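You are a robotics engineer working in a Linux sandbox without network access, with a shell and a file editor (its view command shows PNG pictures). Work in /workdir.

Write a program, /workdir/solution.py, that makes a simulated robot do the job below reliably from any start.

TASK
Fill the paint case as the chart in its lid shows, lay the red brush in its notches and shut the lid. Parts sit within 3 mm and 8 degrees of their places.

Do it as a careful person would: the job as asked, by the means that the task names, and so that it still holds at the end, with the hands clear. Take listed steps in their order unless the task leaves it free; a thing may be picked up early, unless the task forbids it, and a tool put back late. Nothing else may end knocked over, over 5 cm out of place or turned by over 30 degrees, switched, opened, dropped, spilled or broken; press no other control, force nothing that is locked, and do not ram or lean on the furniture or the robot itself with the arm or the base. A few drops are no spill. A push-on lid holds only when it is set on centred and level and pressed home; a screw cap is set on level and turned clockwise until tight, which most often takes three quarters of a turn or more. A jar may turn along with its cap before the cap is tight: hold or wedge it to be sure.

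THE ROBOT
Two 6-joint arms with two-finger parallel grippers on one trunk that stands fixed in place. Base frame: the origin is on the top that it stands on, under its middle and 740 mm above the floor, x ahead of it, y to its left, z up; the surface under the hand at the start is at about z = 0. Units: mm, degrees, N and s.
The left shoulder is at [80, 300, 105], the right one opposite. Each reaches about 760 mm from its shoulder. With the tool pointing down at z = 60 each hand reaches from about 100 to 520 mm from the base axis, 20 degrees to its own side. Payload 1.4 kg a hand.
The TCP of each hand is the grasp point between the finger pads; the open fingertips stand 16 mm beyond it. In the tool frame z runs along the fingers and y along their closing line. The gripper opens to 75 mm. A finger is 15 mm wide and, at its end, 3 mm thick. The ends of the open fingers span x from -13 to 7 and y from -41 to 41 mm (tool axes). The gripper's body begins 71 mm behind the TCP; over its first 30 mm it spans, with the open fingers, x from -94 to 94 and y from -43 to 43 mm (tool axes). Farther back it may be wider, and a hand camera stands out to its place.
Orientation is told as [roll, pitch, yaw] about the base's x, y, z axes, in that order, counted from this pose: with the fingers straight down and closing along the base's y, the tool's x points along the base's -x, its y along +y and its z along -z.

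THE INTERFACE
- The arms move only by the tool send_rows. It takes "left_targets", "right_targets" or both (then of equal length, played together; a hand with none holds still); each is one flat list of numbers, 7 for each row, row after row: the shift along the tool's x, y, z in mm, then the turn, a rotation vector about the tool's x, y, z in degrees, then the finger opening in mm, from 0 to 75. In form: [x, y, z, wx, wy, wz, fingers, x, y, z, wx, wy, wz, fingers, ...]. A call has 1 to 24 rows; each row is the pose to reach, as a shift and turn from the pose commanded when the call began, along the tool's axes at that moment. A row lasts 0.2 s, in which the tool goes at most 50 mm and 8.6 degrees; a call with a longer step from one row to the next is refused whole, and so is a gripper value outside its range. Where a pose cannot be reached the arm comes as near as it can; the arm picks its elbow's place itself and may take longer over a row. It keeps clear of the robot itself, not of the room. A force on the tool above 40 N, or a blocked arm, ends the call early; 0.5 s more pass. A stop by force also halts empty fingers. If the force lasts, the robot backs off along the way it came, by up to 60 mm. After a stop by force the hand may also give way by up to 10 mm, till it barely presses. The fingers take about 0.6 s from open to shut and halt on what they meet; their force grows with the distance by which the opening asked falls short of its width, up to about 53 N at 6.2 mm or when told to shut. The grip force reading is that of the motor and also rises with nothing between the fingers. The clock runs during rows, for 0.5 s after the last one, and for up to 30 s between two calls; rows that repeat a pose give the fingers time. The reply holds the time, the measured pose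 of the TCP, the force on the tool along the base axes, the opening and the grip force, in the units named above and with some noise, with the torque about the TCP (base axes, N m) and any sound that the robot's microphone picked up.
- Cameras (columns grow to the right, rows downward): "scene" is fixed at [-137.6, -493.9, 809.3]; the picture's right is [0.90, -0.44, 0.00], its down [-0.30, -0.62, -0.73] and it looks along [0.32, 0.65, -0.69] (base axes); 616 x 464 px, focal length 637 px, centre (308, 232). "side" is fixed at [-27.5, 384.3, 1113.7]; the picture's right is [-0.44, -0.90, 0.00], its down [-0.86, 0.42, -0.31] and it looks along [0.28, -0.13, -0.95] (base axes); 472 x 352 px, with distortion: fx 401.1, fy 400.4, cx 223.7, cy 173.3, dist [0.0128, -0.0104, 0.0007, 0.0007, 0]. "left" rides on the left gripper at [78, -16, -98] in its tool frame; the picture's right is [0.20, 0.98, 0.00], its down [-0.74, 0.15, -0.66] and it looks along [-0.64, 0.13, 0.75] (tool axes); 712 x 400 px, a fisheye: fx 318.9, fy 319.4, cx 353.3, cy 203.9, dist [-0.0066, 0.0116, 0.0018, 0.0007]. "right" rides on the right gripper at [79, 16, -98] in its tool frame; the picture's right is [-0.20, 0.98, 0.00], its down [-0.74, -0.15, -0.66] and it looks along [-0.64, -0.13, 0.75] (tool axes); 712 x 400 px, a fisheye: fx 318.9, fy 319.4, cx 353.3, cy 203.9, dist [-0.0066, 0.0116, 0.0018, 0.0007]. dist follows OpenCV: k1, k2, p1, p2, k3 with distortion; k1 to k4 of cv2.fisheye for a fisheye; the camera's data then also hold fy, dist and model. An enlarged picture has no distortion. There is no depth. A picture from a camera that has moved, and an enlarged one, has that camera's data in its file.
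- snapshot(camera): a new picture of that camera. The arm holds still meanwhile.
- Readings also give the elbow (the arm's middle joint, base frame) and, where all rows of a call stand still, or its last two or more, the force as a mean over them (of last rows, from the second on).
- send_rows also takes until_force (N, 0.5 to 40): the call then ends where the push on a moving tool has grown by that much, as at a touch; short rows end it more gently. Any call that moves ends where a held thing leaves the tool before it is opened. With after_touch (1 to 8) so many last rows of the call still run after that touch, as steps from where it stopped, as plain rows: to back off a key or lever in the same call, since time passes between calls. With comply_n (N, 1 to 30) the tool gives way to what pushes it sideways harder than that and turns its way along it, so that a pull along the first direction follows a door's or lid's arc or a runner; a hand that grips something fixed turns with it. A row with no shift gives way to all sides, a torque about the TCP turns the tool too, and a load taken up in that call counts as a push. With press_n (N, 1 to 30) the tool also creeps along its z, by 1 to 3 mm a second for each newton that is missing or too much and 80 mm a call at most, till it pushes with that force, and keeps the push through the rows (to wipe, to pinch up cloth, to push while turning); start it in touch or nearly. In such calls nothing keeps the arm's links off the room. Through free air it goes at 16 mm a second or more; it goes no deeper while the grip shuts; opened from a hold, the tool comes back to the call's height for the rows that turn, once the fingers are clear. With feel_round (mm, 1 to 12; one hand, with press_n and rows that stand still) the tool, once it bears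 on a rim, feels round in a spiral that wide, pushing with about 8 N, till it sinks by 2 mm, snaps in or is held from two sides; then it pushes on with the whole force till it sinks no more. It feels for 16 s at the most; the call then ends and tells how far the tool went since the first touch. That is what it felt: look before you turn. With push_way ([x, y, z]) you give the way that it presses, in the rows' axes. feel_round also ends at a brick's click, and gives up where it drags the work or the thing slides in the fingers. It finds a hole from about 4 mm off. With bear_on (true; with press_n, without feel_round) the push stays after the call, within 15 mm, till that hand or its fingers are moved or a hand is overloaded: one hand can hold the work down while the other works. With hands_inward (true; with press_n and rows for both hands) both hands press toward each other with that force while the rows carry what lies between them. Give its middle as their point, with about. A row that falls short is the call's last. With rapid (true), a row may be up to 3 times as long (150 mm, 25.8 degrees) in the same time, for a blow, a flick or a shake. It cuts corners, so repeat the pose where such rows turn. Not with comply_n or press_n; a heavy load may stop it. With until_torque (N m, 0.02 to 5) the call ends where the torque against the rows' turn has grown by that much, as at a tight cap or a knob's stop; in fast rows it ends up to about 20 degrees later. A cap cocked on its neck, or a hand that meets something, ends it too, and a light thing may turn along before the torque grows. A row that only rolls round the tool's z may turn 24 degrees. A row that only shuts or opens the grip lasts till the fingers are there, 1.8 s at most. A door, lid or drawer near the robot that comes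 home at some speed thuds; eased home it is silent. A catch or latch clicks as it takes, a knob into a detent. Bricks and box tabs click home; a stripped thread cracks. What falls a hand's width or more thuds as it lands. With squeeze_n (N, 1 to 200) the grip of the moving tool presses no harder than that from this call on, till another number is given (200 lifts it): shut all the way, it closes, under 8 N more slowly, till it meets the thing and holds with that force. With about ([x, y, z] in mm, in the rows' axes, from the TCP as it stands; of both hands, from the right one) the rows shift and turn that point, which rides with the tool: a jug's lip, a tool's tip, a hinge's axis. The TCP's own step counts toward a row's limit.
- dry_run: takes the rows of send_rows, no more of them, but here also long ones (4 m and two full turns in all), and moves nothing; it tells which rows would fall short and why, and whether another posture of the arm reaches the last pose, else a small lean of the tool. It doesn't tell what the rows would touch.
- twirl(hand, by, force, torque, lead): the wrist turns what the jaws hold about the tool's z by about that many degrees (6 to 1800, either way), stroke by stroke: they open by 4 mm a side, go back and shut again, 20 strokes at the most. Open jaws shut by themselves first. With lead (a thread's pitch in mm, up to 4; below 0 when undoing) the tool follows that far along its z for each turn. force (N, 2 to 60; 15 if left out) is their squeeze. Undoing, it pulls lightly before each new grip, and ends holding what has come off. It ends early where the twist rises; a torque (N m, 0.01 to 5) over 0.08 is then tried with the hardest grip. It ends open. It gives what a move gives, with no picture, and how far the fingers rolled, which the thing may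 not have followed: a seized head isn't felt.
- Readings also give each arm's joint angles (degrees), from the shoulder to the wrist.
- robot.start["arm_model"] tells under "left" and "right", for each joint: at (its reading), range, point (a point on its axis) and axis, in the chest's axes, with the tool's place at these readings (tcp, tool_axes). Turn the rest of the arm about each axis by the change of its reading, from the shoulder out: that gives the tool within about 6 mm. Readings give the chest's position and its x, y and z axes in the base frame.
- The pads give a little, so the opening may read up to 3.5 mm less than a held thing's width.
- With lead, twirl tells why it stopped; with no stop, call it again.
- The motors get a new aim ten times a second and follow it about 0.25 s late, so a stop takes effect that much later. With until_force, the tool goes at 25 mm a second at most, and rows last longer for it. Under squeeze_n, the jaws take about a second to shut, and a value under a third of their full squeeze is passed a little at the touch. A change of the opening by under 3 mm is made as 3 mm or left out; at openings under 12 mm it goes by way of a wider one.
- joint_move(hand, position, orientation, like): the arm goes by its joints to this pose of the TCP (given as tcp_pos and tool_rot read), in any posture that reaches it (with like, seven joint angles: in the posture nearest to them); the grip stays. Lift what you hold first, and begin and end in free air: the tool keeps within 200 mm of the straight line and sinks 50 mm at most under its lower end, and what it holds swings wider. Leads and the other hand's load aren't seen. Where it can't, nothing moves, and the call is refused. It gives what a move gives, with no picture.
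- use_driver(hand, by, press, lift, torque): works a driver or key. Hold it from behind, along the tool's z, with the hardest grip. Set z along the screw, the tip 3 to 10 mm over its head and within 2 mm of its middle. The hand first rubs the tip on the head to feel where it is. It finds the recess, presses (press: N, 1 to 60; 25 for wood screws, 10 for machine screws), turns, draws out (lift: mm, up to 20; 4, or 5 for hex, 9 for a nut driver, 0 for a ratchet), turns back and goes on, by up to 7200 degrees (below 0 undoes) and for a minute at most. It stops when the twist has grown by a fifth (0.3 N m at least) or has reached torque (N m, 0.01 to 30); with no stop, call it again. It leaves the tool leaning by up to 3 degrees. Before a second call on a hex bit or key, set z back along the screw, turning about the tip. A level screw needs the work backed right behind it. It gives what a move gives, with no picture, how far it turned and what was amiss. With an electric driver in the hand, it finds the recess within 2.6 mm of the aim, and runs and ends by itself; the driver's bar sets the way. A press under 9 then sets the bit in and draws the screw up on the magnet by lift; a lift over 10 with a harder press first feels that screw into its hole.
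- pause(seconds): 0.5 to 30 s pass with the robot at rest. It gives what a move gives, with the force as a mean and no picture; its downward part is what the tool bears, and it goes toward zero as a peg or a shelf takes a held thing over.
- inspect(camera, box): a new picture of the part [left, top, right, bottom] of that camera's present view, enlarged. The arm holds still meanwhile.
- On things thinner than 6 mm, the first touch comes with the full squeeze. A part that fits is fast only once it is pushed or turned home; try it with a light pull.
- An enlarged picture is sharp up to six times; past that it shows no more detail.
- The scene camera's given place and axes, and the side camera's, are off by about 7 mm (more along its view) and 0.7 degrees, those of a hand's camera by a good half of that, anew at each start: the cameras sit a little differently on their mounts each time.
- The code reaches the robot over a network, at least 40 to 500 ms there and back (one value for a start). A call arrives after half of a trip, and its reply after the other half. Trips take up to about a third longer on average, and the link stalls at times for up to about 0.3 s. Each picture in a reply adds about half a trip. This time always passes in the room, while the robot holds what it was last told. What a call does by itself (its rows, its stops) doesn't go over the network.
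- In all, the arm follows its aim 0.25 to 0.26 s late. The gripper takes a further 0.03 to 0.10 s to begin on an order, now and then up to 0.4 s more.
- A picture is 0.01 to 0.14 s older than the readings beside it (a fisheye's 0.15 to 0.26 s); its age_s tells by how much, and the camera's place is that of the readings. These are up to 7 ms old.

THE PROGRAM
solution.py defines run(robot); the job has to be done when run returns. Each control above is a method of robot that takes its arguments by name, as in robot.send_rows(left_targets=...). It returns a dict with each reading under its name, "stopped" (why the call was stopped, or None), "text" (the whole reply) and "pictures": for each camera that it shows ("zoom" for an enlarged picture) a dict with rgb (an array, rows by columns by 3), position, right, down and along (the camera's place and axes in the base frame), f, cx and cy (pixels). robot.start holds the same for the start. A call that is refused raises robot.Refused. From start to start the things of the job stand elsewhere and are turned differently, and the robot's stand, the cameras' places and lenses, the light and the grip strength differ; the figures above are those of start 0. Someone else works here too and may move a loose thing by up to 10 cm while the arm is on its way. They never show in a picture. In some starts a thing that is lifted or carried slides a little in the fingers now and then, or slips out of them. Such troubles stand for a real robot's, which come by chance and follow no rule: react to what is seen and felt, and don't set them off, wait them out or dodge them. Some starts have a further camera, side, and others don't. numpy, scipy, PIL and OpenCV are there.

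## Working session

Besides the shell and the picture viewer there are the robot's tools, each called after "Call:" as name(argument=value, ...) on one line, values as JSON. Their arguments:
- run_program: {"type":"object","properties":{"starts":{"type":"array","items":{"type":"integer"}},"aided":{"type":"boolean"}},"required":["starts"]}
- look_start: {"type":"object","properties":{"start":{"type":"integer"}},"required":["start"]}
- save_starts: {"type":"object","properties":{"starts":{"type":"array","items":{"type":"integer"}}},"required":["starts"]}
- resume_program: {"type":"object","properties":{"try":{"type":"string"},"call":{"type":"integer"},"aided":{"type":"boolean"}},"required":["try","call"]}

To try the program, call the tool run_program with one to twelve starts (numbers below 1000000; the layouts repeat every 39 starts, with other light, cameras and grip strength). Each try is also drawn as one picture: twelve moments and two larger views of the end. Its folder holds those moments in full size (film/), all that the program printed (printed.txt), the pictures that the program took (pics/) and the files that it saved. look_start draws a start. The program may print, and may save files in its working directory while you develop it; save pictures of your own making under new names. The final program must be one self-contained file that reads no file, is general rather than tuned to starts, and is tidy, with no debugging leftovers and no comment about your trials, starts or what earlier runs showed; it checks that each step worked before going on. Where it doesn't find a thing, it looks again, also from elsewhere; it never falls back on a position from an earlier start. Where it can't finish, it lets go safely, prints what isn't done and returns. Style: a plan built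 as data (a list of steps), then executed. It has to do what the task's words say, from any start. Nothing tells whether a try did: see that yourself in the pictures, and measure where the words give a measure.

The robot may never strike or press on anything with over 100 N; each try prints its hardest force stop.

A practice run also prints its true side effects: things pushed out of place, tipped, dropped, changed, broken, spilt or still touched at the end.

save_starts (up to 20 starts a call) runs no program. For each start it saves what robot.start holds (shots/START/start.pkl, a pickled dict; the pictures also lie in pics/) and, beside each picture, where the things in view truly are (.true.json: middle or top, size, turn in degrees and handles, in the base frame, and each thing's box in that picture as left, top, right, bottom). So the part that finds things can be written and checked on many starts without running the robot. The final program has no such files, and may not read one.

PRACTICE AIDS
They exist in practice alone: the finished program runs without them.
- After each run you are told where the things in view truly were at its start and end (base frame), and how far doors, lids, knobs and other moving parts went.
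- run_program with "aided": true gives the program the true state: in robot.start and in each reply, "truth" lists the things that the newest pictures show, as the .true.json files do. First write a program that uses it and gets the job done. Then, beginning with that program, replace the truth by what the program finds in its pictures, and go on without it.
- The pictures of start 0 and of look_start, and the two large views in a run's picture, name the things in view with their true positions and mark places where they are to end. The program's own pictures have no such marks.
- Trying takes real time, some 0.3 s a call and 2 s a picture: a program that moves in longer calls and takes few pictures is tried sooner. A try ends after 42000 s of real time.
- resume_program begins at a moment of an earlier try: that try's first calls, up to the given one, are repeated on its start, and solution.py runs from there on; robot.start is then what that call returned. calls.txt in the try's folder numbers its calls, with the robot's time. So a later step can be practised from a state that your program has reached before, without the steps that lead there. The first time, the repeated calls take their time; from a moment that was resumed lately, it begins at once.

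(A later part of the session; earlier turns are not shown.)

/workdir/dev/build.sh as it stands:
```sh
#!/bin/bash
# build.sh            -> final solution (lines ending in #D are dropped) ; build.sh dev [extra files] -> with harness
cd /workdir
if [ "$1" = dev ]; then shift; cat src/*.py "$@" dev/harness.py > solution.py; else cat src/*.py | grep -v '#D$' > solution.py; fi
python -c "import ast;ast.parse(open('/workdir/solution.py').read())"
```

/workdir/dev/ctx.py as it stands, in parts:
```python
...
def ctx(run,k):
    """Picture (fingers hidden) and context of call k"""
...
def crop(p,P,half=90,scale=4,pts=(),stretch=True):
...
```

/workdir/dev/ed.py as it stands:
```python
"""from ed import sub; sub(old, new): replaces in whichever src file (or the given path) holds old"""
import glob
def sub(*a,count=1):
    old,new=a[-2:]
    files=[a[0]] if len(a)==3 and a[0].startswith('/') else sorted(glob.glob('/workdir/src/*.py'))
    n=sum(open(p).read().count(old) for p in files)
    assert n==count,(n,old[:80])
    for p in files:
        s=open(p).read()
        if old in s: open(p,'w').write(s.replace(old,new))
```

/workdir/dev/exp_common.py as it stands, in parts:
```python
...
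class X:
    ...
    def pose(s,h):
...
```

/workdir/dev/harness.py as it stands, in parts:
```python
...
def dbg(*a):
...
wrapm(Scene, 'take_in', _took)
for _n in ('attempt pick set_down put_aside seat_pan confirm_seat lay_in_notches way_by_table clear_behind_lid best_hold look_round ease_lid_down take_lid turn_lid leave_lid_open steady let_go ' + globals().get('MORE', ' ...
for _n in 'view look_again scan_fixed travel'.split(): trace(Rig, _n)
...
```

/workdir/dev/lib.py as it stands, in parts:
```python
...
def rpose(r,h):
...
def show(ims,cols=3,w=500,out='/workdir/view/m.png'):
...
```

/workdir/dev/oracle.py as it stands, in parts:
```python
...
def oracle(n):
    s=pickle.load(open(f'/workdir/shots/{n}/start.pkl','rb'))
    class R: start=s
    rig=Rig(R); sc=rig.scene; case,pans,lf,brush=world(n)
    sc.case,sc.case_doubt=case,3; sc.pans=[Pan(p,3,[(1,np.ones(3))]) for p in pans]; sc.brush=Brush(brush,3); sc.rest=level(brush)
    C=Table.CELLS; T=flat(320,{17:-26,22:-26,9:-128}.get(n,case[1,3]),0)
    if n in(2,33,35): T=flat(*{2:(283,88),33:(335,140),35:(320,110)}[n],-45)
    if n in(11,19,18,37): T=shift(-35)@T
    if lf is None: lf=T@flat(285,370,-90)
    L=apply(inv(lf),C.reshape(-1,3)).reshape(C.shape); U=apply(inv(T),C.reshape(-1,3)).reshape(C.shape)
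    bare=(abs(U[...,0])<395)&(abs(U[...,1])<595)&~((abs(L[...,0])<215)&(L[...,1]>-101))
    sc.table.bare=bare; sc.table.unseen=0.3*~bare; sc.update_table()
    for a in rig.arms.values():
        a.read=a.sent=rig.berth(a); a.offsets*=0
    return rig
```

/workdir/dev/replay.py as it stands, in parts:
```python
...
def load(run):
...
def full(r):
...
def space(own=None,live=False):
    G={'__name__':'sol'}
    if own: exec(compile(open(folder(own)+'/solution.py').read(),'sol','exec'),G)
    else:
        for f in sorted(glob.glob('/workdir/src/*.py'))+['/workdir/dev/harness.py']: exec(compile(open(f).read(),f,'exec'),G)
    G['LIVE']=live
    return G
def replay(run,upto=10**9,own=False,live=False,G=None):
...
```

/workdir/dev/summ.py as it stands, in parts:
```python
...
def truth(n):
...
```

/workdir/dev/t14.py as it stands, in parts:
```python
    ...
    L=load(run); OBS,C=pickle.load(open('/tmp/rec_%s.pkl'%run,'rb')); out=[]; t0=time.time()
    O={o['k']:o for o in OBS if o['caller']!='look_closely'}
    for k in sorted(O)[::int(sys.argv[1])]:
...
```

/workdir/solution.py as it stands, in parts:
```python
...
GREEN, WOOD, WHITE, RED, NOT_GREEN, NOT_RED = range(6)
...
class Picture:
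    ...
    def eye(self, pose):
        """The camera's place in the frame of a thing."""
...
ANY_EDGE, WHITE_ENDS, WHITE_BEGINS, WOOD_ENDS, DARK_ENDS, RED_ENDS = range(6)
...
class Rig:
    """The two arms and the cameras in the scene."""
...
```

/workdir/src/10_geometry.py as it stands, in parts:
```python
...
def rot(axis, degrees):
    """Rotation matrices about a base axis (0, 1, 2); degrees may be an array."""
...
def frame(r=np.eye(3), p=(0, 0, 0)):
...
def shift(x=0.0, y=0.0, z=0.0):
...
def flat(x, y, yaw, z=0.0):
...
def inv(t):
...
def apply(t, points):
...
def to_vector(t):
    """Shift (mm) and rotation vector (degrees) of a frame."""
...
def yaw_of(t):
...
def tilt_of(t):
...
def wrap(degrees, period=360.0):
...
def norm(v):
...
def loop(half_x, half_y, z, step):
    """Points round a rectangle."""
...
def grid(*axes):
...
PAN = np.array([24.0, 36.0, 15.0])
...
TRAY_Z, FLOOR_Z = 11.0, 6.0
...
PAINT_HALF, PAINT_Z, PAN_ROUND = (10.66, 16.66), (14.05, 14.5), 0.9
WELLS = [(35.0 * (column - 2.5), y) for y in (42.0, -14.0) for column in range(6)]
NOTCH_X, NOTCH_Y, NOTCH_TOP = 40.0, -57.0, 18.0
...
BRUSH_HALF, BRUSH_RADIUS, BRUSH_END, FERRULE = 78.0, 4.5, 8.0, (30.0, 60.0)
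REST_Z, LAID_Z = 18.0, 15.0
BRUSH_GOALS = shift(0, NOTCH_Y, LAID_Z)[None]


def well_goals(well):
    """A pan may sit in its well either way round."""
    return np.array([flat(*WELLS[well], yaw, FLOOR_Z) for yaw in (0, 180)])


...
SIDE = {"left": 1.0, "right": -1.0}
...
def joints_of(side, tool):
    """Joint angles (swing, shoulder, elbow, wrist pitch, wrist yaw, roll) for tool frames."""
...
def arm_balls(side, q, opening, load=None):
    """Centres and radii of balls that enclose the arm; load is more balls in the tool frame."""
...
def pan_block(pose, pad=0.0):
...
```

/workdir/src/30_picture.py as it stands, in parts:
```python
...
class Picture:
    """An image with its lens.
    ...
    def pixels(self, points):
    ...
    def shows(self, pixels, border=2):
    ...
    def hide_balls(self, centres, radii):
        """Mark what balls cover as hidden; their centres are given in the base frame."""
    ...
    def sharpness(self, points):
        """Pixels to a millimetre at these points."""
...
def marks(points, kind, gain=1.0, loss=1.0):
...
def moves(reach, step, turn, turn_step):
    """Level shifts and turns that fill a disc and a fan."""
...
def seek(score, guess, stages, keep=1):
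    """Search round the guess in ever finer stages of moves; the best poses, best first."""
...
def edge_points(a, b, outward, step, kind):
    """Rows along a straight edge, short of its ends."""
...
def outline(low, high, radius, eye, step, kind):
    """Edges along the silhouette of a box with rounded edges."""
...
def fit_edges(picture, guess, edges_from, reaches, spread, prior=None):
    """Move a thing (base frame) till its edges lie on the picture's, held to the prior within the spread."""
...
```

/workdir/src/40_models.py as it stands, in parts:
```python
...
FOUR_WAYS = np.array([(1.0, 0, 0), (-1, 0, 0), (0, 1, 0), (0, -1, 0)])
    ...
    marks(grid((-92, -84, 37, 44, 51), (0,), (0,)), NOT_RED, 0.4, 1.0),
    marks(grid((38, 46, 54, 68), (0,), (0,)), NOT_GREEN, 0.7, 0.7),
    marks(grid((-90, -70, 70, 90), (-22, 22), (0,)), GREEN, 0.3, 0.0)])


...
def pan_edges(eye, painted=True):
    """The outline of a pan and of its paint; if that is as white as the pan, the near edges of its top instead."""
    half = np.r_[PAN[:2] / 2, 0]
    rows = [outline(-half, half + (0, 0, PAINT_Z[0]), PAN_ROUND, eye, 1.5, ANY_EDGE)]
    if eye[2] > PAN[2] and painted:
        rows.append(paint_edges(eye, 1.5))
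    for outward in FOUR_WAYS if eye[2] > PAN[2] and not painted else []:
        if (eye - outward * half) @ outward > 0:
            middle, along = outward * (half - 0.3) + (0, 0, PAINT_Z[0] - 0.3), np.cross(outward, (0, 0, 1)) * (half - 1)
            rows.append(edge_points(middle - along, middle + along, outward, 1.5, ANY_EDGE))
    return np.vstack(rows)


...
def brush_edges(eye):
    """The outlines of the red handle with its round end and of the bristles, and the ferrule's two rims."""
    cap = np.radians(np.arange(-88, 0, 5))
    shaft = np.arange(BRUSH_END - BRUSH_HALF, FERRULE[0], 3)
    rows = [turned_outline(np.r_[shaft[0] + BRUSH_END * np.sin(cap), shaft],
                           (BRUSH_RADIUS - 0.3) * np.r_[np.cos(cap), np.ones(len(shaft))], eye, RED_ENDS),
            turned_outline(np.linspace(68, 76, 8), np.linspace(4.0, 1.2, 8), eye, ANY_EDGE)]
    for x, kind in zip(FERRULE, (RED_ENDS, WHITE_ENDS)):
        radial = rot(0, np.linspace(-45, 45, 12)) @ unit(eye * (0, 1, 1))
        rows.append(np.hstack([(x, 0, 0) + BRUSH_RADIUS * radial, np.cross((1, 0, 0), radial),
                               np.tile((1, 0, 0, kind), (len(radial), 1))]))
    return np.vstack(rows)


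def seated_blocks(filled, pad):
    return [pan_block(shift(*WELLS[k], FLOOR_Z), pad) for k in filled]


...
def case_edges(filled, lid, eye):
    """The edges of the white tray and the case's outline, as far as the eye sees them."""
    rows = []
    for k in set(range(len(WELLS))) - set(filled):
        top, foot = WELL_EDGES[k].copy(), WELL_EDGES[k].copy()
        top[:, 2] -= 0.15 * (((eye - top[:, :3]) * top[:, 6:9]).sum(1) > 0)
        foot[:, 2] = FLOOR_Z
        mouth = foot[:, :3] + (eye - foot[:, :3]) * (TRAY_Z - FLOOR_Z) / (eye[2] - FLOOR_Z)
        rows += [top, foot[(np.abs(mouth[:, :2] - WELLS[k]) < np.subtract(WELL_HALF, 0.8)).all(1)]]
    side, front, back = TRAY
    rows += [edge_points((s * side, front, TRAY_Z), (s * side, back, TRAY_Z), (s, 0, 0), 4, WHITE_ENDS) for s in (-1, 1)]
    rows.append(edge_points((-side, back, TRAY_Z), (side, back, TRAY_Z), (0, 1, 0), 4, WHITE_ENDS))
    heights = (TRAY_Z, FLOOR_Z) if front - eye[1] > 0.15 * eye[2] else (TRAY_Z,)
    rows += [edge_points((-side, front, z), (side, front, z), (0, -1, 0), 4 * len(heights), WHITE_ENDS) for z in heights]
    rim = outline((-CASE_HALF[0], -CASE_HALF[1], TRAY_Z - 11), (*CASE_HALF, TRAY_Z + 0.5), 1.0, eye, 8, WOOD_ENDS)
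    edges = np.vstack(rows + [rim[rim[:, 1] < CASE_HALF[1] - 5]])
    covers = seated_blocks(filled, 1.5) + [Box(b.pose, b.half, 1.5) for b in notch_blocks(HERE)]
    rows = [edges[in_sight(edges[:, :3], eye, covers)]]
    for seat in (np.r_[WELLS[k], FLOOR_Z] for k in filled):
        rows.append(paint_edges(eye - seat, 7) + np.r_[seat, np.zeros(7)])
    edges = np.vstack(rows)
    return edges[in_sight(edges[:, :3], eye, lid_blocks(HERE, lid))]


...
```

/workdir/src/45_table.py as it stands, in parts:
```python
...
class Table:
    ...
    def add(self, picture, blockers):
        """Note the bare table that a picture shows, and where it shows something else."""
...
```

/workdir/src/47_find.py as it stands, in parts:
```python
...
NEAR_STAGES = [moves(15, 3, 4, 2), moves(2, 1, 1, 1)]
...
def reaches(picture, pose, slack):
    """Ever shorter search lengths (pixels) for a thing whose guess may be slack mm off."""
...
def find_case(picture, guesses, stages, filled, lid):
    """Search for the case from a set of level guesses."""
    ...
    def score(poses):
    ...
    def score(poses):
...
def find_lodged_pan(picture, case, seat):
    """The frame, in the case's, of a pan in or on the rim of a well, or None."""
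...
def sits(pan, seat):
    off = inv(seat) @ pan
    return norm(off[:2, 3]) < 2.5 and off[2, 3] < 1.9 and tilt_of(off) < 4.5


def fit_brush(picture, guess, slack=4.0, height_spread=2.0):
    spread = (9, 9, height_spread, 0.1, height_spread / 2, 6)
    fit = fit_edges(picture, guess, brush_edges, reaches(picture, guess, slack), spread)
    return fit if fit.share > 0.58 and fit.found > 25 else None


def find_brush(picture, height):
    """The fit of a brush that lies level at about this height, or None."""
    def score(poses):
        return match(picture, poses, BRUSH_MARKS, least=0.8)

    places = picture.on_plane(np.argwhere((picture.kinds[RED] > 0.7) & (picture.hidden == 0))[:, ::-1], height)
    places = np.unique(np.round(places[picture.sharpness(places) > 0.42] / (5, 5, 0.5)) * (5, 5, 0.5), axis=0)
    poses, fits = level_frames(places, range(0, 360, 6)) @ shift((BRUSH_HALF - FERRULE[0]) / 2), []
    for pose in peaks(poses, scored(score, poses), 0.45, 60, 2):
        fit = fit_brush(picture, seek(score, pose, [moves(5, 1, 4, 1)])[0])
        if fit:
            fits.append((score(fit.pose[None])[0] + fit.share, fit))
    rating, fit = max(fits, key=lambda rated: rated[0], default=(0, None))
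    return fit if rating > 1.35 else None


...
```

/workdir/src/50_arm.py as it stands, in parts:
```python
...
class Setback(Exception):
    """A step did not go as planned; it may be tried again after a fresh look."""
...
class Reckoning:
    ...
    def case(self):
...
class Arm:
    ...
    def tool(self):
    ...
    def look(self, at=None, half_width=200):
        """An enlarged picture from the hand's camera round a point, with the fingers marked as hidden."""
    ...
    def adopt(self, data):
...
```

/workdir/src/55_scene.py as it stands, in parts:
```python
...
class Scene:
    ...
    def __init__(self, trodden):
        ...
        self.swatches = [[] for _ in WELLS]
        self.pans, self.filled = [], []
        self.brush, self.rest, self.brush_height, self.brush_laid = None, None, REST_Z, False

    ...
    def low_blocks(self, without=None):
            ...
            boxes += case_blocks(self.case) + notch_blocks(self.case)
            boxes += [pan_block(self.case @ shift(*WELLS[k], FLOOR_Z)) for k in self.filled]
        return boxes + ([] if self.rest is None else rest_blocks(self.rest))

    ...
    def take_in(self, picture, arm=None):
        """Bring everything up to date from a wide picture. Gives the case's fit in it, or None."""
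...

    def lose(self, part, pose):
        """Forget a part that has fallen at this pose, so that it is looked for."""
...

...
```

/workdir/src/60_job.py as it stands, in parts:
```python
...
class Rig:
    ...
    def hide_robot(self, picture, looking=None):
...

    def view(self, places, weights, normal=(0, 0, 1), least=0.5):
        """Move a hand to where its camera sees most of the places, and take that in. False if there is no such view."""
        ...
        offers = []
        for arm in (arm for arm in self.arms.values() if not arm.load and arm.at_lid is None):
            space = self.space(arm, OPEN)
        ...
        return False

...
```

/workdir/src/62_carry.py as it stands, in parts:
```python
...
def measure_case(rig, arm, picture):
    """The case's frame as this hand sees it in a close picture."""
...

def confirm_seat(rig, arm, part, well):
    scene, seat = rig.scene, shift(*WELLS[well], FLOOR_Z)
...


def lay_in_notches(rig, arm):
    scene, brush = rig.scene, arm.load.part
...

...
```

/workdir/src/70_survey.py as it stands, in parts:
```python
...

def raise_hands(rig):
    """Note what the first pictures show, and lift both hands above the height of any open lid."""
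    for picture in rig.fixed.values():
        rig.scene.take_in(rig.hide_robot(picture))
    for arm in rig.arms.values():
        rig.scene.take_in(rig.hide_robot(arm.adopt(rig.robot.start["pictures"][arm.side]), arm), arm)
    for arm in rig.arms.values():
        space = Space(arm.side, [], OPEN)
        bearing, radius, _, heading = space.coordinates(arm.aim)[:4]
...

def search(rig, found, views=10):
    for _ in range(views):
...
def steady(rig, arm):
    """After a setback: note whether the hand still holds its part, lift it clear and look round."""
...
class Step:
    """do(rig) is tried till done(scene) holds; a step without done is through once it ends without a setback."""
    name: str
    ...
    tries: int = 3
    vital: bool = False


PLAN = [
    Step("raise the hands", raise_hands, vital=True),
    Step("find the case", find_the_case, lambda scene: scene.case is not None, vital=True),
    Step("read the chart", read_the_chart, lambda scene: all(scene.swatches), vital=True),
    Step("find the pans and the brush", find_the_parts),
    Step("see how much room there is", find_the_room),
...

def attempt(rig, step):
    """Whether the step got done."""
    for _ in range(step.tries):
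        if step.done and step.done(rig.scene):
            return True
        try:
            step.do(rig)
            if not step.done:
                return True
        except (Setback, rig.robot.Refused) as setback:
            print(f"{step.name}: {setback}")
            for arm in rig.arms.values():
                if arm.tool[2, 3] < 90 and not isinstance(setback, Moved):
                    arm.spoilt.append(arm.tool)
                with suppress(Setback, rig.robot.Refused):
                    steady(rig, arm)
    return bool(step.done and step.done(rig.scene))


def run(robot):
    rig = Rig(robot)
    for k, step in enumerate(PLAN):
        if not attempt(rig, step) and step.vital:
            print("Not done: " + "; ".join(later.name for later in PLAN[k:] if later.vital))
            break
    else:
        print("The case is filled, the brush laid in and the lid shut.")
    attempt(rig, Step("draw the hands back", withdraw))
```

```bash
cd /workdir/dev; cat > t15.py <<'EOF'
from lib import *
from summ import truth
out=[]
for n in range(39):
    s=pickle.load(open(f'/workdir/shots/{n}/start.pkl','rb'));T=truth(n);b=[t for t in T if t['name']=='watercolour brush'][0]
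    for cam in ('scene','side'):
        if cam not in s['pictures']: continue
        p=Picture(s['pictures'][cam])
        for h in SIDE: p.hide_balls(*arm_balls(h,joints_of(h,rpose(s,h)),75))
        f=find_brush(p,REST_Z)
        if f: out.append((n,norm(f.pose[:2,3]-b['centre'][:2]),abs(wrap(yaw_of(f.pose)-b['yaw'])),f.share))
o=np.array(out); print(len(o),'starts',len(set(o[:,0])),'share',o[:,3].mean()); print(o[(o[:,1]>30)|(o[:,2]>10)])
EOF
python t15.py; python - <<'EOF'
from ed import sub
sub("    shaft = np.arange(BRUSH_END - BRUSH_HALF, FERRULE[0], 3)","    shaft = np.arange(BRUSH_END - BRUSH_HALF, FERRULE[0], 6)")
sub('''    marks(grid((38, 46, 54, 68), (0,), (0,)), NOT_GREEN, 0.7, 0.7),
''','''    marks(grid((38, 46, 54, 68), (0,), (0,)), NOT_GREEN, 0.7, 0.7),
    marks(grid((35, 47, 55), (0,), (0,)), WHITE, 0.7, 0.0), marks(grid((-100, -92, -84), (0,), (0,)), NOT_WHITE, 0.3, 0.5),
''')
sub('''        fit = fit_brush(picture, seek(score, pose, [moves(5, 1, 4, 1)])[0])
        if fit:
            fits.append((score(fit.pose[None])[0] + fit.share, fit))
''','''        for guess in (pose, pose @ flat(FERRULE[0] - BRUSH_HALF, 0, 180)):
            fit = fit_brush(picture, seek(score, guess, [moves(5, 1, 4, 1)])[0])
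            fits += [(score(fit.pose[None])[0] + fit.share, fit)] if fit else []
''')
sub('''    fit = fit_edges(picture, guess, brush_edges, reaches(picture, guess, slack), spread)
    return fit if fit.share > 0.58 and fit.found > 25 else None''','''    fit = fit_edges(picture, guess, brush_edges, np.repeat(reaches(picture, guess, slack), 2), spread)
    return fit if fit.share > 0.58 and fit.found > 20 else None''')
EOF
python t15.py; sed -i 's/REST_Z if k<560 or run==.20_9. else BRUSH_RADIUS/REST_Z if k<560 or run=="20_9" else LAID_Z/' t13.py; python t13.py
```

```text
21 starts 20 share 0.966780043783642
[[34.   35.77  0.02  0.73]]
21 starts 20 share 0.9889616426967439
[[ 34.    72.52 179.79   1.  ]]
0.7826832 58.70124
[  6.43 -56.82  15.92   0.13  -0.28   0.23] [  6.29 -56.64  15.15   0.    -0.01   0.31] 0.8074927
[ 376.71 -279.24   17.79   -0.25   -0.13 -124.67] 0.85542166
gripped [ 11.57   0.    -0.61 180.    -0.     0.24]
[ 12.51  -0.15   0.03 180.     0.01   0.57]
[  12.47   -0.12    0.09 -180.      0.01   -0.74]
[ 12.48  -0.18   0.63 179.99   0.08   1.63]
20_6 [(20, 7, 18, 2, 99), (23, 8, 18, 3, 96), (51, 6, 15, 0, 97), (67, 4, 16, 0, 97), (127, 6, 16, 0, 97), (129, 6, 17, 0, 100), (167, 22, 17, 1, 96), (240, 7, 15, 0, 91), (247, 6, 16, 0, 98), (249, 8, 16, 0, 97), (265, 7, 16, 0, 100), (289, 4, 17, 0, 98), (296, 6, 18, 0, 98), (332, 18, 21, 0, 98), (393, 19, 17, -1, 97), (442, 20, 17, -1, 98), (540, 6, 19, 0, 100), (542, 5, 20, 0, 100), (544, 4, 18, 0, 98), (564, 49, 12, -179, 70), (566, 5, 16, 1, 96), (568, 7, 17, 0, 99), (570, 6, 16, 1, 98), (572, 7, 15, 1, 99), (574, 5, 15, 0, 99), (576, 7, 17, 1, 96), (578, 9, 15, 0, 96), (580, 8, 16, 0, 73), (582, 3, 16, 0, 98), (587, 13, 12, 0, 98), (589, 18, 17, 0, 99), (591, 18, 18, 0, 100), (593, 16, 13, -1, 100), (595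, 17, 15, -1, 100), (597, 17, 16, -2, 82), (599, 16, 14, -1, 100)]
20_9 [(41, 1, 17, 0, 73), (55, 10, 18, 1, 61), (57, 'miss', np.float64(1.0)), (71, 12, 18, 0, 93), (73, 11, 18, 0, 95), (146, 'miss', np.float64(0.5)), (150, 'miss', np.float64(0.5)), (169, 'miss', np.float64(0.5)), (183, 'miss', np.float64(1.0)), (199, 5, 17, 0, 97), (206, 10, 16, 0, 96), (283, 'miss', np.float64(0.6)), (314, 'miss', np.float64(1.0)), (316, 'miss', np.float64(0.8)), (343, 12, 17, 0, 96), (361, 12, 18, 1, 98), (370, 14, 17, 1, 97), (517, 15, 18, 0, 98), (623, 13, 17, 1, 95), (712, 12, 18, 0, 96)]
```

```bash
cd /workdir/dev; cat > t16.py <<'EOF'
from ctx import *
for run in sys.argv[1:]:
    L=load(run); OBS,C=pickle.load(open('/tmp/rec_%s.pkl'%run,'rb')); rows=[]
    for o in OBS:
        k=o['k']
        if o['caller']!='measure_case' or o['load']: continue
        p,c=ctx(run,k); well=len(c['filled']); filled=c['filled']+[well]
        if well>11: continue
        f=find_case(p,c['case'][None],NEAR_STAGES,filled,112); case=f.pose
        T=[t for t in L[k][2]['truth'] if t['name']=='paint pan']; ct=[t for t in L[k][2]['truth'] if t['name']=='paint case'][0]; CT=flat(*ct['centre'][:2],ct['yaw'])@shift(0,-2)
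        for w in filled:
            seat=shift(*WELLS[w],FLOOR_Z); top=apply(case@seat,loop(12,18,15,4)); vis=p.shows(p.pixels(top)).mean(); sh=p.sharpness(top).mean()
            if vis<.6: continue
            pan=find_lodged_pan(p,case,seat)
            t=min(T,key=lambda t:norm(apply(inv(CT),t['centre'])[:2]-WELLS[w]))
            v=np.full(6,9.) if pan is None else to_vector(inv(seat)@pan)
            rows.append((k,w,w==well,vis,sh,*v,t['centre'][2],t['tilt']))
    r=np.array(rows); bad=(abs(r[:,5:7]).max(1)>1.5)|(r[:,7]>1.3)|(norm(r[:,8:10])>3)|(r[:,11]>14)
    print(run,len(r)); print(r[bad]); print('good std',r[~bad,5:11].std(0),r[~bad,5:11].mean(0))
EOF
python t16.py 20_6 20_9
```

```text
20_6 53
[[209.     0.     0.     1.     1.44  -2.1   -0.31  -0.77  -1.17   0.12   1.39  14.     0.  ]
 [209.     1.     0.     1.     1.61  -2.15  -0.1   -1.02  -0.57   0.04  -0.06  14.     0.  ]
 [209.     2.     0.     1.     1.81  -2.07  -0.21  -1.07  -0.43  -0.04   0.62  14.     0.  ]
 [538.     1.     0.     0.67   1.56  -0.6   -0.48   3.55   0.76  11.69  -2.29  14.     0.  ]
 [538.     7.     0.     1.     1.62  -1.81  -0.1   -0.97  -0.8   -0.12   0.21  14.     0.  ]
 [538.    11.     1.     1.     2.7    1.5   -0.11   1.45   1.23   1.04  -0.13  14.     0.  ]]
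good std [0.52 0.41 0.38 0.34 1.07 0.44] [-0.25  0.02 -0.6  -0.3  -0.22 -0.06]
20_9 51
[[224.     0.     0.     1.     1.86  -1.51  -0.29  -1.1   -0.97  -0.9    0.33  14.     0.  ]
 [248.     0.     0.     1.     1.64  -2.25  -0.44  -0.86  -1.15   0.22   1.62  14.     0.  ]
 [248.     1.     0.     1.     1.85  -1.93  -0.17  -1.16  -0.32   0.07   0.42  14.     0.  ]
 [273.     0.     0.     1.     1.4    0.02   0.17   1.76   0.04 -11.76   0.17  14.     0.  ]
 [273.     1.     0.     1.     1.57  -2.53  -0.42  -0.66  -0.55  -0.74   1.24  14.     0.  ]
 [273.     2.     0.     1.     1.79  -4.9    0.    -0.33  -0.77   3.19   1.76  14.     0.  ]
 [273.     4.     0.     1.     2.47  -1.76   0.14  -0.73   0.05   0.31   0.17  14.     0.  ]
 [334.     4.     0.     0.93   1.92   1.11   1.59  -1.6   -0.38   1.65  -0.43  14.     0.  ]
 [386.     6.     0.     1.     1.85  -1.63  -0.12  -1.09  -0.23  -1.49   0.09  14.     0.  ]
 [445.     6.     0.     1.     1.59  -3.05  -0.47  -0.8   -0.75  -1.06   1.45  14.     0.  ]
 [445.     7.     0.     1.     1.8   -2.9   -0.25  -0.74  -0.39  -0.14   0.34  14.     0.  ]
 [445.     8.     0.     1.     2.09  -2.11   0.14  -0.77  -0.27  -0.06   0.71  14.     0.  ]]
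good std [0.55 0.47 0.39 0.37 1.04 0.34] [-0.29 -0.01 -0.59 -0.26 -0.14 -0.02]
```

```bash
cd /workdir/dev; python - <<'EOF'
from ctx import *
ims=[]
for k in (538,554,556,558,562):
    p,c=ctx('20_6',k); case=find_case(p,c['case'][None],NEAR_STAGES,list(range(12)),112).pose; seat=shift(*WELLS[11],FLOOR_Z)
    def edges(guess, painted):
        def above_tray(eye):
            rows = pan_edges(eye, painted)
            return rows[apply(guess, rows[:, :3])[:, 2] > TRAY_Z + 3]
        return above_tray
    for painted in (True,False):
        f=fit_edges(p,case@seat,edges(seat,painted),reaches(p,case@seat,1.5),(2,2,2,3,3,3)); print(k,painted,to_vector(inv(case@seat)@f.pose),f.share,f.shown)
    if k in(538,562): ims.append(crop(p,apply(case@seat,(0,0,12)),110,4,[(apply(case@seat,edges(seat,True)(p.eye(case@seat))[:,:3]),(255,0,0))]))
show(ims,2,880)
EOF
```

```text
538 True [ 0.52  0.29  0.09  0.59 -3.29  0.23] 0.5674185 116
538 False [ 1.5  -0.11  1.45  1.23  1.04 -0.13] 0.97795534 82
554 True [ 0.16  0.44 -0.97 -1.41  0.37  0.63] 0.46568495 139
554 False [ 0.17  0.43 -0.87  0.02  0.33  0.76] 0.9628386 82
556 True [ 0.06 -0.79  0.77 -0.74 -0.17  0.77] 0.5138387 116
556 False [-0.09 -1.49  1.68 -1.55 -0.39  0.55] 0.8739969 82
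558 True [ 0.03 -0.54  0.67 -0.7  -0.24  0.73] 0.4971723 116
558 False [-0.15 -1.5   1.96 -1.95 -0.87  0.34] 0.8672942 82
562 True [ 0.15 -0.09  0.12 -2.28 -0.51  0.36] 0.36834714 116
562 False [-0.16 -1.29  2.14 -2.25 -1.05  0.35] 0.90393287 82
```

View /workdir/view/m.png

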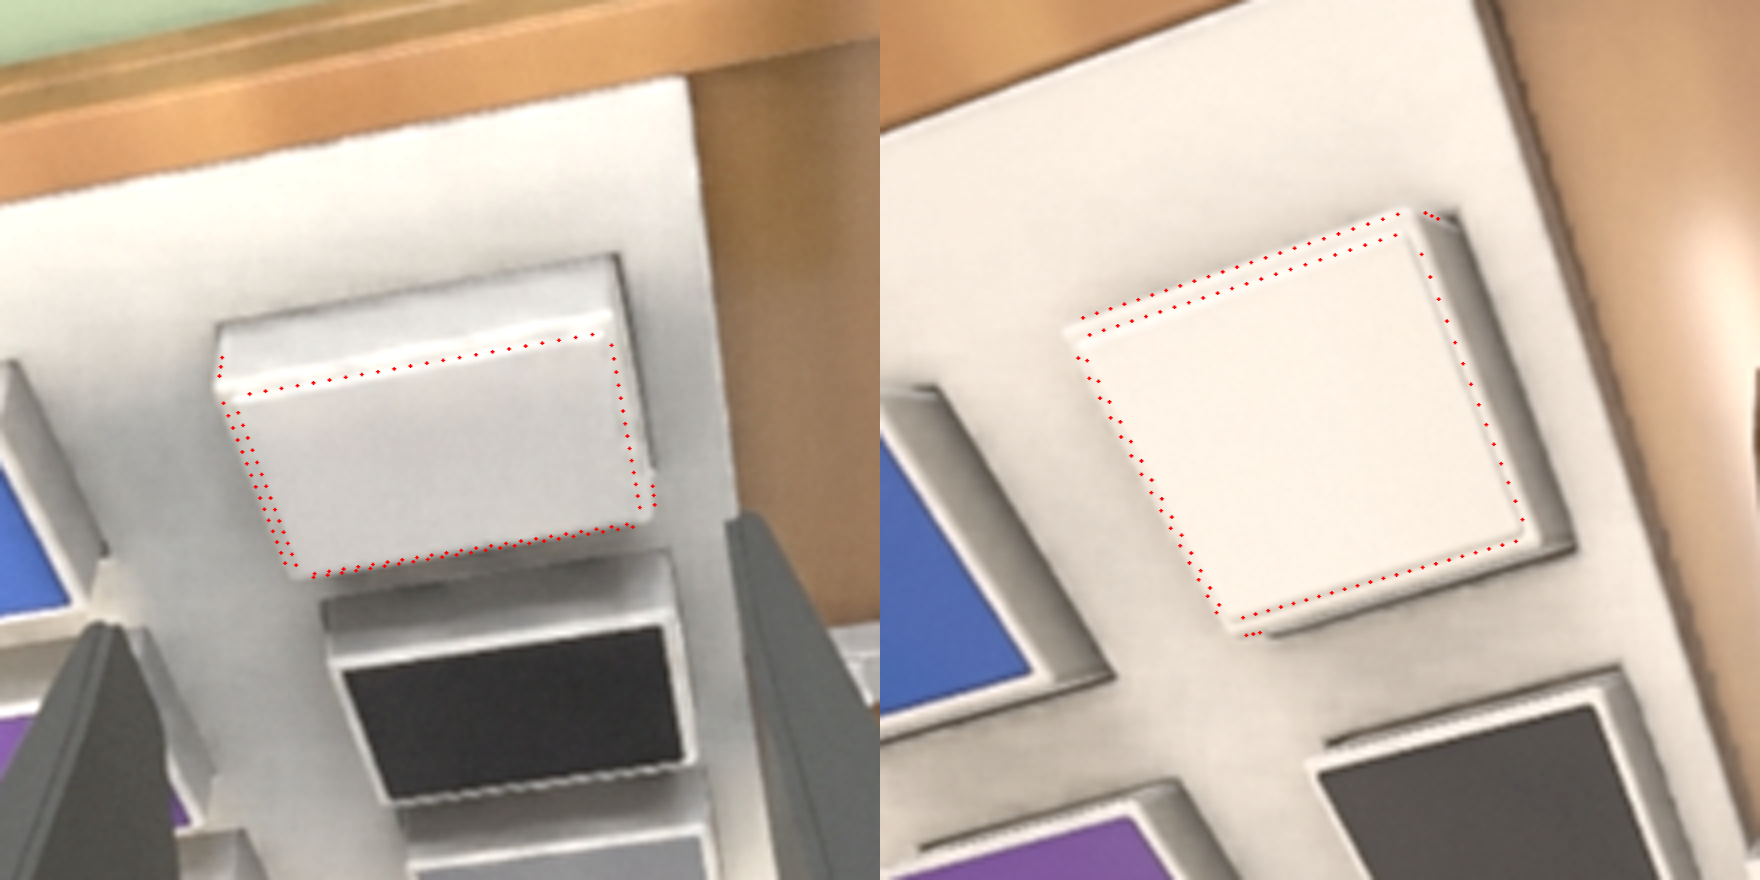

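```bash
cd /workdir/dev; python - <<'EOF'
from ctx import *
def pe(eye,a,b):
    half = np.r_[PAN[:2] / 2, 0]
    rows = [outline(-half, half + (0, 0, PAINT_Z[0]), PAN_ROUND, eye, 1.5, ANY_EDGE)]
    for outward in FOUR_WAYS:
        if (eye - outward * half) @ outward > 0:
            middle, along = outward * (half - a) + (0, 0, PAINT_Z[0] - b), np.cross(outward, (0, 0, 1)) * (half - 1)
            rows.append(edge_points(middle - along, middle + along, outward, 1.5, ANY_EDGE))
    return np.vstack(rows)
P=[]
for k in (538,554,556,558,562):
    p,c=ctx('20_6',k); case=find_case(p,c['case'][None],NEAR_STAGES,list(range(12)),112).pose; P.append((p,case@shift(*WELLS[11],FLOOR_Z),1))
for run,ks in (('20_6',range(349,538)),('20_9',range(445,800))):
    OBS,C=pickle.load(open('/tmp/rec_%s.pkl'%run,'rb'))
    for o in OBS:
        if o['k'] in ks and o['caller']=='look_closely':
            p,c=ctx(run,o['k']); P.append((p,c['tool']@o['in_tool'],0))
for a,b in ((.3,.3),(.15,.5),(0.05,.7),(0,.9)):
    print(a,b,end=': ')
    for p,g,seated in P:
        f=fit_edges(p,g,lambda eye:(lambda r:r[r[:,2]>8] if seated else r)(pe(eye,a,b)),reaches(p,g,1.5),(2,2,2,3,3,3)); print('%.1f/%.2f'%((inv(g)@f.pose)[2,3] if seated else f.pose[2,3],f.share),end='  ')
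    print()
EOF
```

```text
0.3 0.3: 1.5/0.98  -0.9/0.96  1.7/0.87  2.0/0.87  2.1/0.90  0.1/0.83  3.0/0.80  3.4/0.78  3.1/0.88  1.6/0.92  
0.15 0.5: 1.0/0.98  -0.9/0.97  1.0/0.87  1.6/0.90  1.3/0.92  0.2/0.83  3.2/0.84  3.4/0.81  3.1/0.88  1.3/0.92  
0.05 0.7: 0.8/0.98  -1.0/0.97  0.5/0.89  1.1/0.90  0.7/0.92  0.2/0.83  3.0/0.84  3.4/0.84  3.1/0.88  1.1/0.91  
0 0.9: 0.7/0.98  -1.0/0.97  0.3/0.91  0.8/0.90  0.4/0.92  0.2/0.83  2.9/0.84  3.5/0.86  3.1/0.88  1.0/0.91  
```

```bash
cd /workdir/dev; python - <<'EOF'
from ed import sub
sub('''            middle, along = outward * (half - 0.3) + (0, 0, PAINT_Z[0] - 0.3), np.cross(outward, (0, 0, 1)) * (half - 1)
''','''            middle, along = outward * half + (0, 0, PAINT_Z[0] - PAN_ROUND), np.cross(outward, (0, 0, 1)) * (half - 1)
''')
sub("        self.pans, self.filled = [], []","        self.pans, self.filled = [], {}")
sub('''    def lose(self, part, pose):''','''    def seat(self, pan, well):
        self.pans.remove(pan)
        self.filled[well] = pan

    def unseat(self, well, pose):
        """Count a well's pan as loose again; pose is in the case's frame."""
        self.pans.append(self.filled.pop(well))
        self.pans[-1].pose = self.case @ pose

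    def lose(self, part, pose):''')
s=open('/workdir/src/62_carry.py').read()
a=s.index('def confirm_seat('); b=s.index('def lay_in_notches(')
s=s[:a]+'''def confirm_seat(rig, arm, pan, well):
    """See that the pan sits in its well, and that those beside it still do."""
    scene = rig.scene
    scene.seat(pan, well)
    picture = arm.look(apply(scene.case, SEATS[well, :3, 3]), 190)
    try:
        case = measure_case(rig, arm, picture)
    except Moved:
        scene.unseat(well, SEATS[well])
        raise
    for k in list(scene.filled):
        top = apply(case @ SEATS[k], loop(*PAN[:2] / 2, PAN[2], 4))
        if k == well or picture.shows(picture.pixels(top)).all() and picture.sharpness(top).mean() > 2.4:
            pose = find_lodged_pan(picture, case, SEATS[k])
            dbg('lodged', k, None if pose is None else to_vector(inv(SEATS[k]) @ pose))  #D
            if k == well if pose is None else not sits(pose, SEATS[k]):
                scene.unseat(k, SEATS[k] if pose is None else pose)
    if well not in scene.filled:
        raise Setback("the pan does not sit in its well")


'''+s[b:]
open('/workdir/src/62_carry.py','w').write(s)
sub('''BRUSH_GOALS = shift(0, NOTCH_Y, LAID_Z)[None]
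''','''BRUSH_GOALS = shift(0, NOTCH_Y, LAID_Z)[None]
SEATS = np.array([shift(x, y, FLOOR_Z) for x, y in WELLS])
''')
sub("pan_block(shift(*WELLS[k], FLOOR_Z), pad)","pan_block(SEATS[k], pad)")
sub("pan_block(self.case @ shift(*WELLS[k], FLOOR_Z))","pan_block(self.case @ SEATS[k])")
sub("np.array([flat(*WELLS[well], yaw, FLOOR_Z) for yaw in (0, 180)])","SEATS[well] @ frame(rot(2, (0, 180)))")
sub("for seat in (np.r_[WELLS[k], FLOOR_Z] for k in filled):","for seat in SEATS[list(filled), :3, 3]:")
sub("    return norm(off[:2, 3]) < 2.5 and off[2, 3] < 1.9 and tilt_of(off) < 4.5","    return norm(off[:2, 3]) < 2.6 and off[2, 3] < 1.8 and tilt_of(off) < 5")
sub('''    def view(self, places, weights, normal=(0, 0, 1), least=0.5):''','''    def view(self, places, weights, normal=(0, 0, 1), least=0.5, sides=tuple(SIDE)):''')
sub("        for arm in (arm for arm in self.arms.values() if not arm.load and arm.at_lid is None):","        for arm in (self.arms[side] for side in sides if not self.arms[side].load and self.arms[side].at_lid is None):")
sub('''def search(rig, found, views=10):''','''def sight_the_case(rig):
    """Once both hands have seen the case, they agree on where things are."""
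    tray = apply(rig.scene.case, grid(np.linspace(-110, 110, 6), (-60, 0, 60), (TRAY_Z + 1,)))
    for side in [*SIDE] * 2:
        if side not in rig.reckoning.sighted:
            rig.view(tray, np.ones(len(tray)), least=4, sides=[side])


def search(rig, found, views=10):''')
sub('''    Step("read the chart",''','''    Step("let both hands sight the case", sight_the_case),
    Step("read the chart",''')
s=open('/workdir/src/70_survey.py').read()
a=s.index('def attempt(')
s=s[:a]+'''def attempt(rig, step):
    """Try a step once. Gives what went wrong, or None; the hands are then clear of the work again."""
    try:
        return step.do(rig)
    except (Setback, rig.robot.Refused) as setback:
        print(f"{step.name}: {setback}")
        for arm in rig.arms.values():
            if arm.tool[2, 3] < 90 and not isinstance(setback, Moved):
                arm.spoilt.append(arm.tool)
            with suppress(Setback, rig.robot.Refused):
                steady(rig, arm)
        return setback


def execute(rig, plan):
    """Always work at the first step that is not done, be it one that has come undone. Gives those left."""
    tries, through = {step.name: step.tries for step in plan}, set()
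    while left := [step for step in plan if not (step.done(rig.scene) if step.done else step.name in through)]:
        step = left[0]
        if tries[step.name] <= 0:
            break
        setback = attempt(rig, step)
        tries[step.name] -= 0.4 if isinstance(setback, Moved) else 1
        if setback is None or tries[step.name] <= 0:
            through.add(step.name)
    return left


def run(robot):
    rig = Rig(robot)
    left = [step.name for step in execute(rig, PLAN) if step.done]
    print("Not done: " + "; ".join(left) if left else "The case is filled, the brush laid in and the lid shut.")
    execute(rig, [Step("draw the hands back", withdraw)])
'''
s=s.replace(", vital=True","").replace("    vital: bool = False\n","")
s=s.replace('"""do(rig) is tried till done(scene) holds; a step without done is through once it ends without a setback."""','"""do(rig) is tried till done(scene) holds. A step without done only prepares others, and may be given up."""')
open('/workdir/src/70_survey.py','w').write(s)
EOF
tail -n 75 ../src/70_survey.py; cd ..; dev/build.sh dev; cd dev; (python t_all.py 0 13 17 > /tmp/a.txt & python t_all.py 21 25 32; wait; cat /tmp/a.txt)
```

```text
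        rig.park(arm)


def steady(rig, arm):
    """After a setback: note whether the hand still holds its part, lift it clear and look round."""
    if arm.load and arm.width < arm.load.width - 4:
        rig.scene.lose(arm.load.part, arm.tool @ arm.load.held)
        arm.load = None
    if arm.tool[2, 3] < 60:
        arm.move(raised(rig, arm, arm.tool, arm.width, (70 - arm.tool[2, 3], 25.0, 12.0)),
                 None if arm.load else max(arm.opening, arm.width + 4))
        rig.glance(arm)


# ---------------------------------------------------------------------------
# The plan
# ---------------------------------------------------------------------------

@dataclass
class Step:
    """do(rig) is tried till done(scene) holds. A step without done only prepares others, and may be given up."""
    name: str
    do: object
    done: object = None
    tries: int = 3


PLAN = [
    Step("raise the hands", raise_hands),
    Step("find the case", find_the_case, lambda scene: scene.case is not None),
    Step("let both hands sight the case", sight_the_case),
    Step("read the chart", read_the_chart, lambda scene: all(scene.swatches)),
    Step("find the pans and the brush", find_the_parts),
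    Step("see how much room there is", find_the_room),
    Step("fetch out pans from behind the lid", clear_behind_lid),
    *(Step(f"fill well {k % 6 + 1} of the {('back', 'front')[k // 6]} row", partial(fill_well, well=k),
           lambda scene, k=k: k in scene.filled, tries=7) for k in range(len(WELLS))),
    Step("lay the brush in its notches", lay_the_brush, lambda scene: scene.brush_laid, tries=7),
    Step("shut the lid", shut_the_lid, lambda scene: scene.seen_shut, tries=5),
]


def attempt(rig, step):
    """Try a step once. Gives what went wrong, or None; the hands are then clear of the work again."""
    try:
        return step.do(rig)
    except (Setback, rig.robot.Refused) as setback:
        print(f"{step.name}: {setback}")
        for arm in rig.arms.values():
            if arm.tool[2, 3] < 90 and not isinstance(setback, Moved):
                arm.spoilt.append(arm.tool)
            with suppress(Setback, rig.robot.Refused):
                steady(rig, arm)
        return setback


def execute(rig, plan):
    """Always work at the first step that is not done, be it one that has come undone. Gives those left."""
    tries, through = {step.name: step.tries for step in plan}, set()
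    while left := [step for step in plan if not (step.done(rig.scene) if step.done else step.name in through)]:
        step = left[0]
        if tries[step.name] <= 0:
            break
        setback = attempt(rig, step)
        tries[step.name] -= 0.4 if isinstance(setback, Moved) else 1
        if setback is None or tries[step.name] <= 0:
            through.add(step.name)
    return left


def run(robot):
    rig = Rig(robot)
    left = [step.name for step in execute(rig, PLAN) if step.done]
    print("Not done: " + "; ".join(left) if left else "The case is filled, the brush laid in and the lid shut.")
    execute(rig, [Step("draw the hands back", withdraw)])Traceback (most recent call last):
  File "/workdir/dev/t_all.py", line 3, in <module>
    rig=oracle(n); sc=rig.scene; t=time.time(); out=[]
  File "/workdir/dev/oracle.py", line 24, in oracle
    a.read=a.sent=rig.berth(a); a.offsets*=0
                                ^^^^^^^^^
AttributeError: property 'offsets' of 'Arm' object has no setter
Traceback (most recent call last):
  File "/workdir/dev/t_all.py", line 3, in <module>
    rig=oracle(n); sc=rig.scene; t=time.time(); out=[]
  File "/workdir/dev/oracle.py", line 24, in oracle
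    a.read=a.sent=rig.berth(a); a.offsets*=0
                                ^^^^^^^^^
AttributeError: property 'offsets' of 'Arm' object has no setter
```

```bash
cd /workdir/dev; sed -i 's/; a.offsets\*=0//' oracle.py; sed -i 's/^    for a in rig.arms.values():/    rig.reckoning.state*=0\n    for a in rig.arms.values():/' oracle.py; python - <<'EOF'
from ed import sub
sub('''def raise_hands(rig):
    """Note what the first pictures show, and lift both hands above the height of any open lid."""
    for picture in rig.fixed.values():
        rig.scene.take_in(rig.hide_robot(picture))
    for arm in rig.arms.values():
        rig.scene.take_in(rig.hide_robot(arm.adopt(rig.robot.start["pictures"][arm.side]), arm), arm)
    for arm in rig.arms.values():
''','''def note_first_pictures(rig):
    for picture in rig.fixed.values():
        rig.scene.take_in(rig.hide_robot(picture))
    for arm in rig.arms.values():
        rig.scene.take_in(rig.hide_robot(arm.adopt(rig.robot.start["pictures"][arm.side]), arm), arm)


def raise_hands(rig):
    """Lift both hands above the height of any open lid."""
    for arm in rig.arms.values():
''')
sub('''    Step("raise the hands", raise_hands),''','''    Step("note what the first pictures show", note_first_pictures),
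    Step("raise the hands", raise_hands),''')
sub('/workdir/dev/harness.py',"confirm_seat lay_in","confirm_seat confirm_brush lay_in")
EOF
cd ..; dev/build.sh dev; cd dev; python - <<'EOF'
from replay import *
G=replay('20_6',12,live=True)
EOF
nohup nice python t_all.py $(seq 0 38) > /tmp/all.txt 2>&1 &
```

```text
[0 p0 t0] attempt note what the first pictures show
[0 p0 t0]  pic fixed case None pans 1 as 0 chart 0 brush - 
[0 p0 t0]  pic fixed case None pans 1 as 0 chart 0 brush - 
[0 p0 t0]  pic left case None pans 4 as 0 chart 0 brush - [0. 0. 0. 0. 0. 0.]
[0 p0 t0]  pic right case None pans 6 as 0 chart 0 brush (2, 1) [0. 0. 0. 0. 0. 0.]
[0 p0 t0] attempt raise the hands
[2 p0 t9]  scan_fixed
[3 p1 t9]   pic fixed case None pans 6 as 0 chart 0 brush (2, 1) 
[4 p2 t9]   pic fixed case ('0.89', (4, 0)) pans 9 as 3 chart 4 brush (10, -1) 
[5 p3 t9]   pic fixed case None pans 10 as 3 chart 4 brush (10, -1) 
[6 p4 t9]   pic fixed case None pans 10 as 3 chart 4 brush (10, -1) 
[7 p5 t9]   pic fixed case ('0.98', (4, 0)) pans 10 as 7 chart 8 brush (10, -1) 
[8 p6 t9]   pic fixed case ('0.94', (5, 0)) pans 10 as 10 chart 12 brush (10, -1) 
[9 p7 t9]   pic fixed case None pans 11 as 11 chart 12 brush (10, -1) 
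[10 p8 t9]   pic fixed case None pans 11 as 11 chart 12 brush (10, -1) 
[11 p9 t9]   pic fixed case ('0.88', (5, 0)) pans 12 as 12 chart 12 brush (10, -1) 
[12 p10 t9]   pic fixed case ('0.94', (7, 0)) pans 12 as 12 chart 12 brush (10, -1) 
[12 p10 t9] attempt let both hands sight the case
[12 p10 t9]  view 4 [left]
```

Call:
run_program(starts=[6], aided=true)

```text
start 6: the program ran to its end; ended at 802 s after 433 calls; force stops 0; side effects: none; picture: runs/021_start6/film.png
truly, at the start (base frame, mm): paint case middle [340.0, 14.0, 9.0], turned -93.0 degrees; paint pan middle [188.0, -160.0, 8.0], turned 174.0 degrees; paint pan middle [180.0, -280.0, 8.0], turned 32.0 degrees; paint pan middle [316.0, 381.0, 8.0], turned -136.0 degrees; paint pan middle [478.0, -220.0, 8.0], turned -1.0 degrees; paint pan middle [246.0, 270.0, 8.0], turned 34.0 degrees; paint pan middle [164.0, 49.0, 8.0], turned -73.0 degrees; paint pan middle [385.0, 355.0, 8.0], turned 11.0 degrees; paint pan middle [255.0, -441.0, 8.0], turned 90.0 degrees; paint pan middle [480.0, -379.0, 8.0], turned -138.0 degrees; paint pan middle [278.0, -235.0, 8.0], turned 24.0 degrees; paint pan middle [421.0, 206.0, 8.0], turned 77.0 degrees; paint pan middle [303.0, 231.0, 8.0], turned -7.0 degrees; watercolour brush middle [374.0, -275.0, 18.0], turned -125.0 degrees; brush rest middle [374.0, -275.0, 10.0], turned -125.0 degrees; leaflet middle [588.0, 235.0, 133.0], turned -85.0 degrees
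truly, at the end (base frame, mm): paint case middle [340.0, 13.0, 9.0], turned -93.0 degrees; paint pan middle [385.0, 98.0, 14.0], turned -94.0 degrees; paint pan middle [383.0, 64.0, 14.0], turned 87.0 degrees; paint pan middle [381.0, 29.0, 14.0], turned 87.0 degrees; paint pan middle [379.0, -6.0, 14.0], turned 87.0 degrees; paint pan middle [377.0, -42.0, 14.0], turned -94.0 degrees; paint pan middle [374.0, -76.0, 14.0], turned -93.0 degrees; paint pan middle [329.0, 102.0, 14.0], turned -93.0 degrees; paint pan middle [327.0, 67.0, 14.0], turned 86.0 degrees; paint pan middle [325.0, 32.0, 14.0], turned -93.0 degrees; paint pan middle [323.0, -3.0, 14.0], turned 87.0 degrees; paint pan middle [320.0, -38.0, 14.0], turned 87.0 degrees; paint pan middle [319.0, -73.0, 14.0], turned -94.0 degrees; watercolour brush middle [281.0, 17.0, 15.0], turned -93.0 degrees; brush rest middle [374.0, -276.0, 10.0], turned -125.0 degrees; leaflet middle [588.0, 235.0, 133.0], turned -85.0 degrees
truly, parts that move: paint case lid turns from 0 (shut) to 112 (open) degrees: 112 at the start, -0 to 112 on the way, -0 at the end
fill well 3 of the back row: the pan was not where it had been
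fill well 6 of the back row: the pan was not where it had been
The case is filled, the brush laid in and the lid shut.
calls 434 pics 175 clock 802.0 real 1129 robot 911
```

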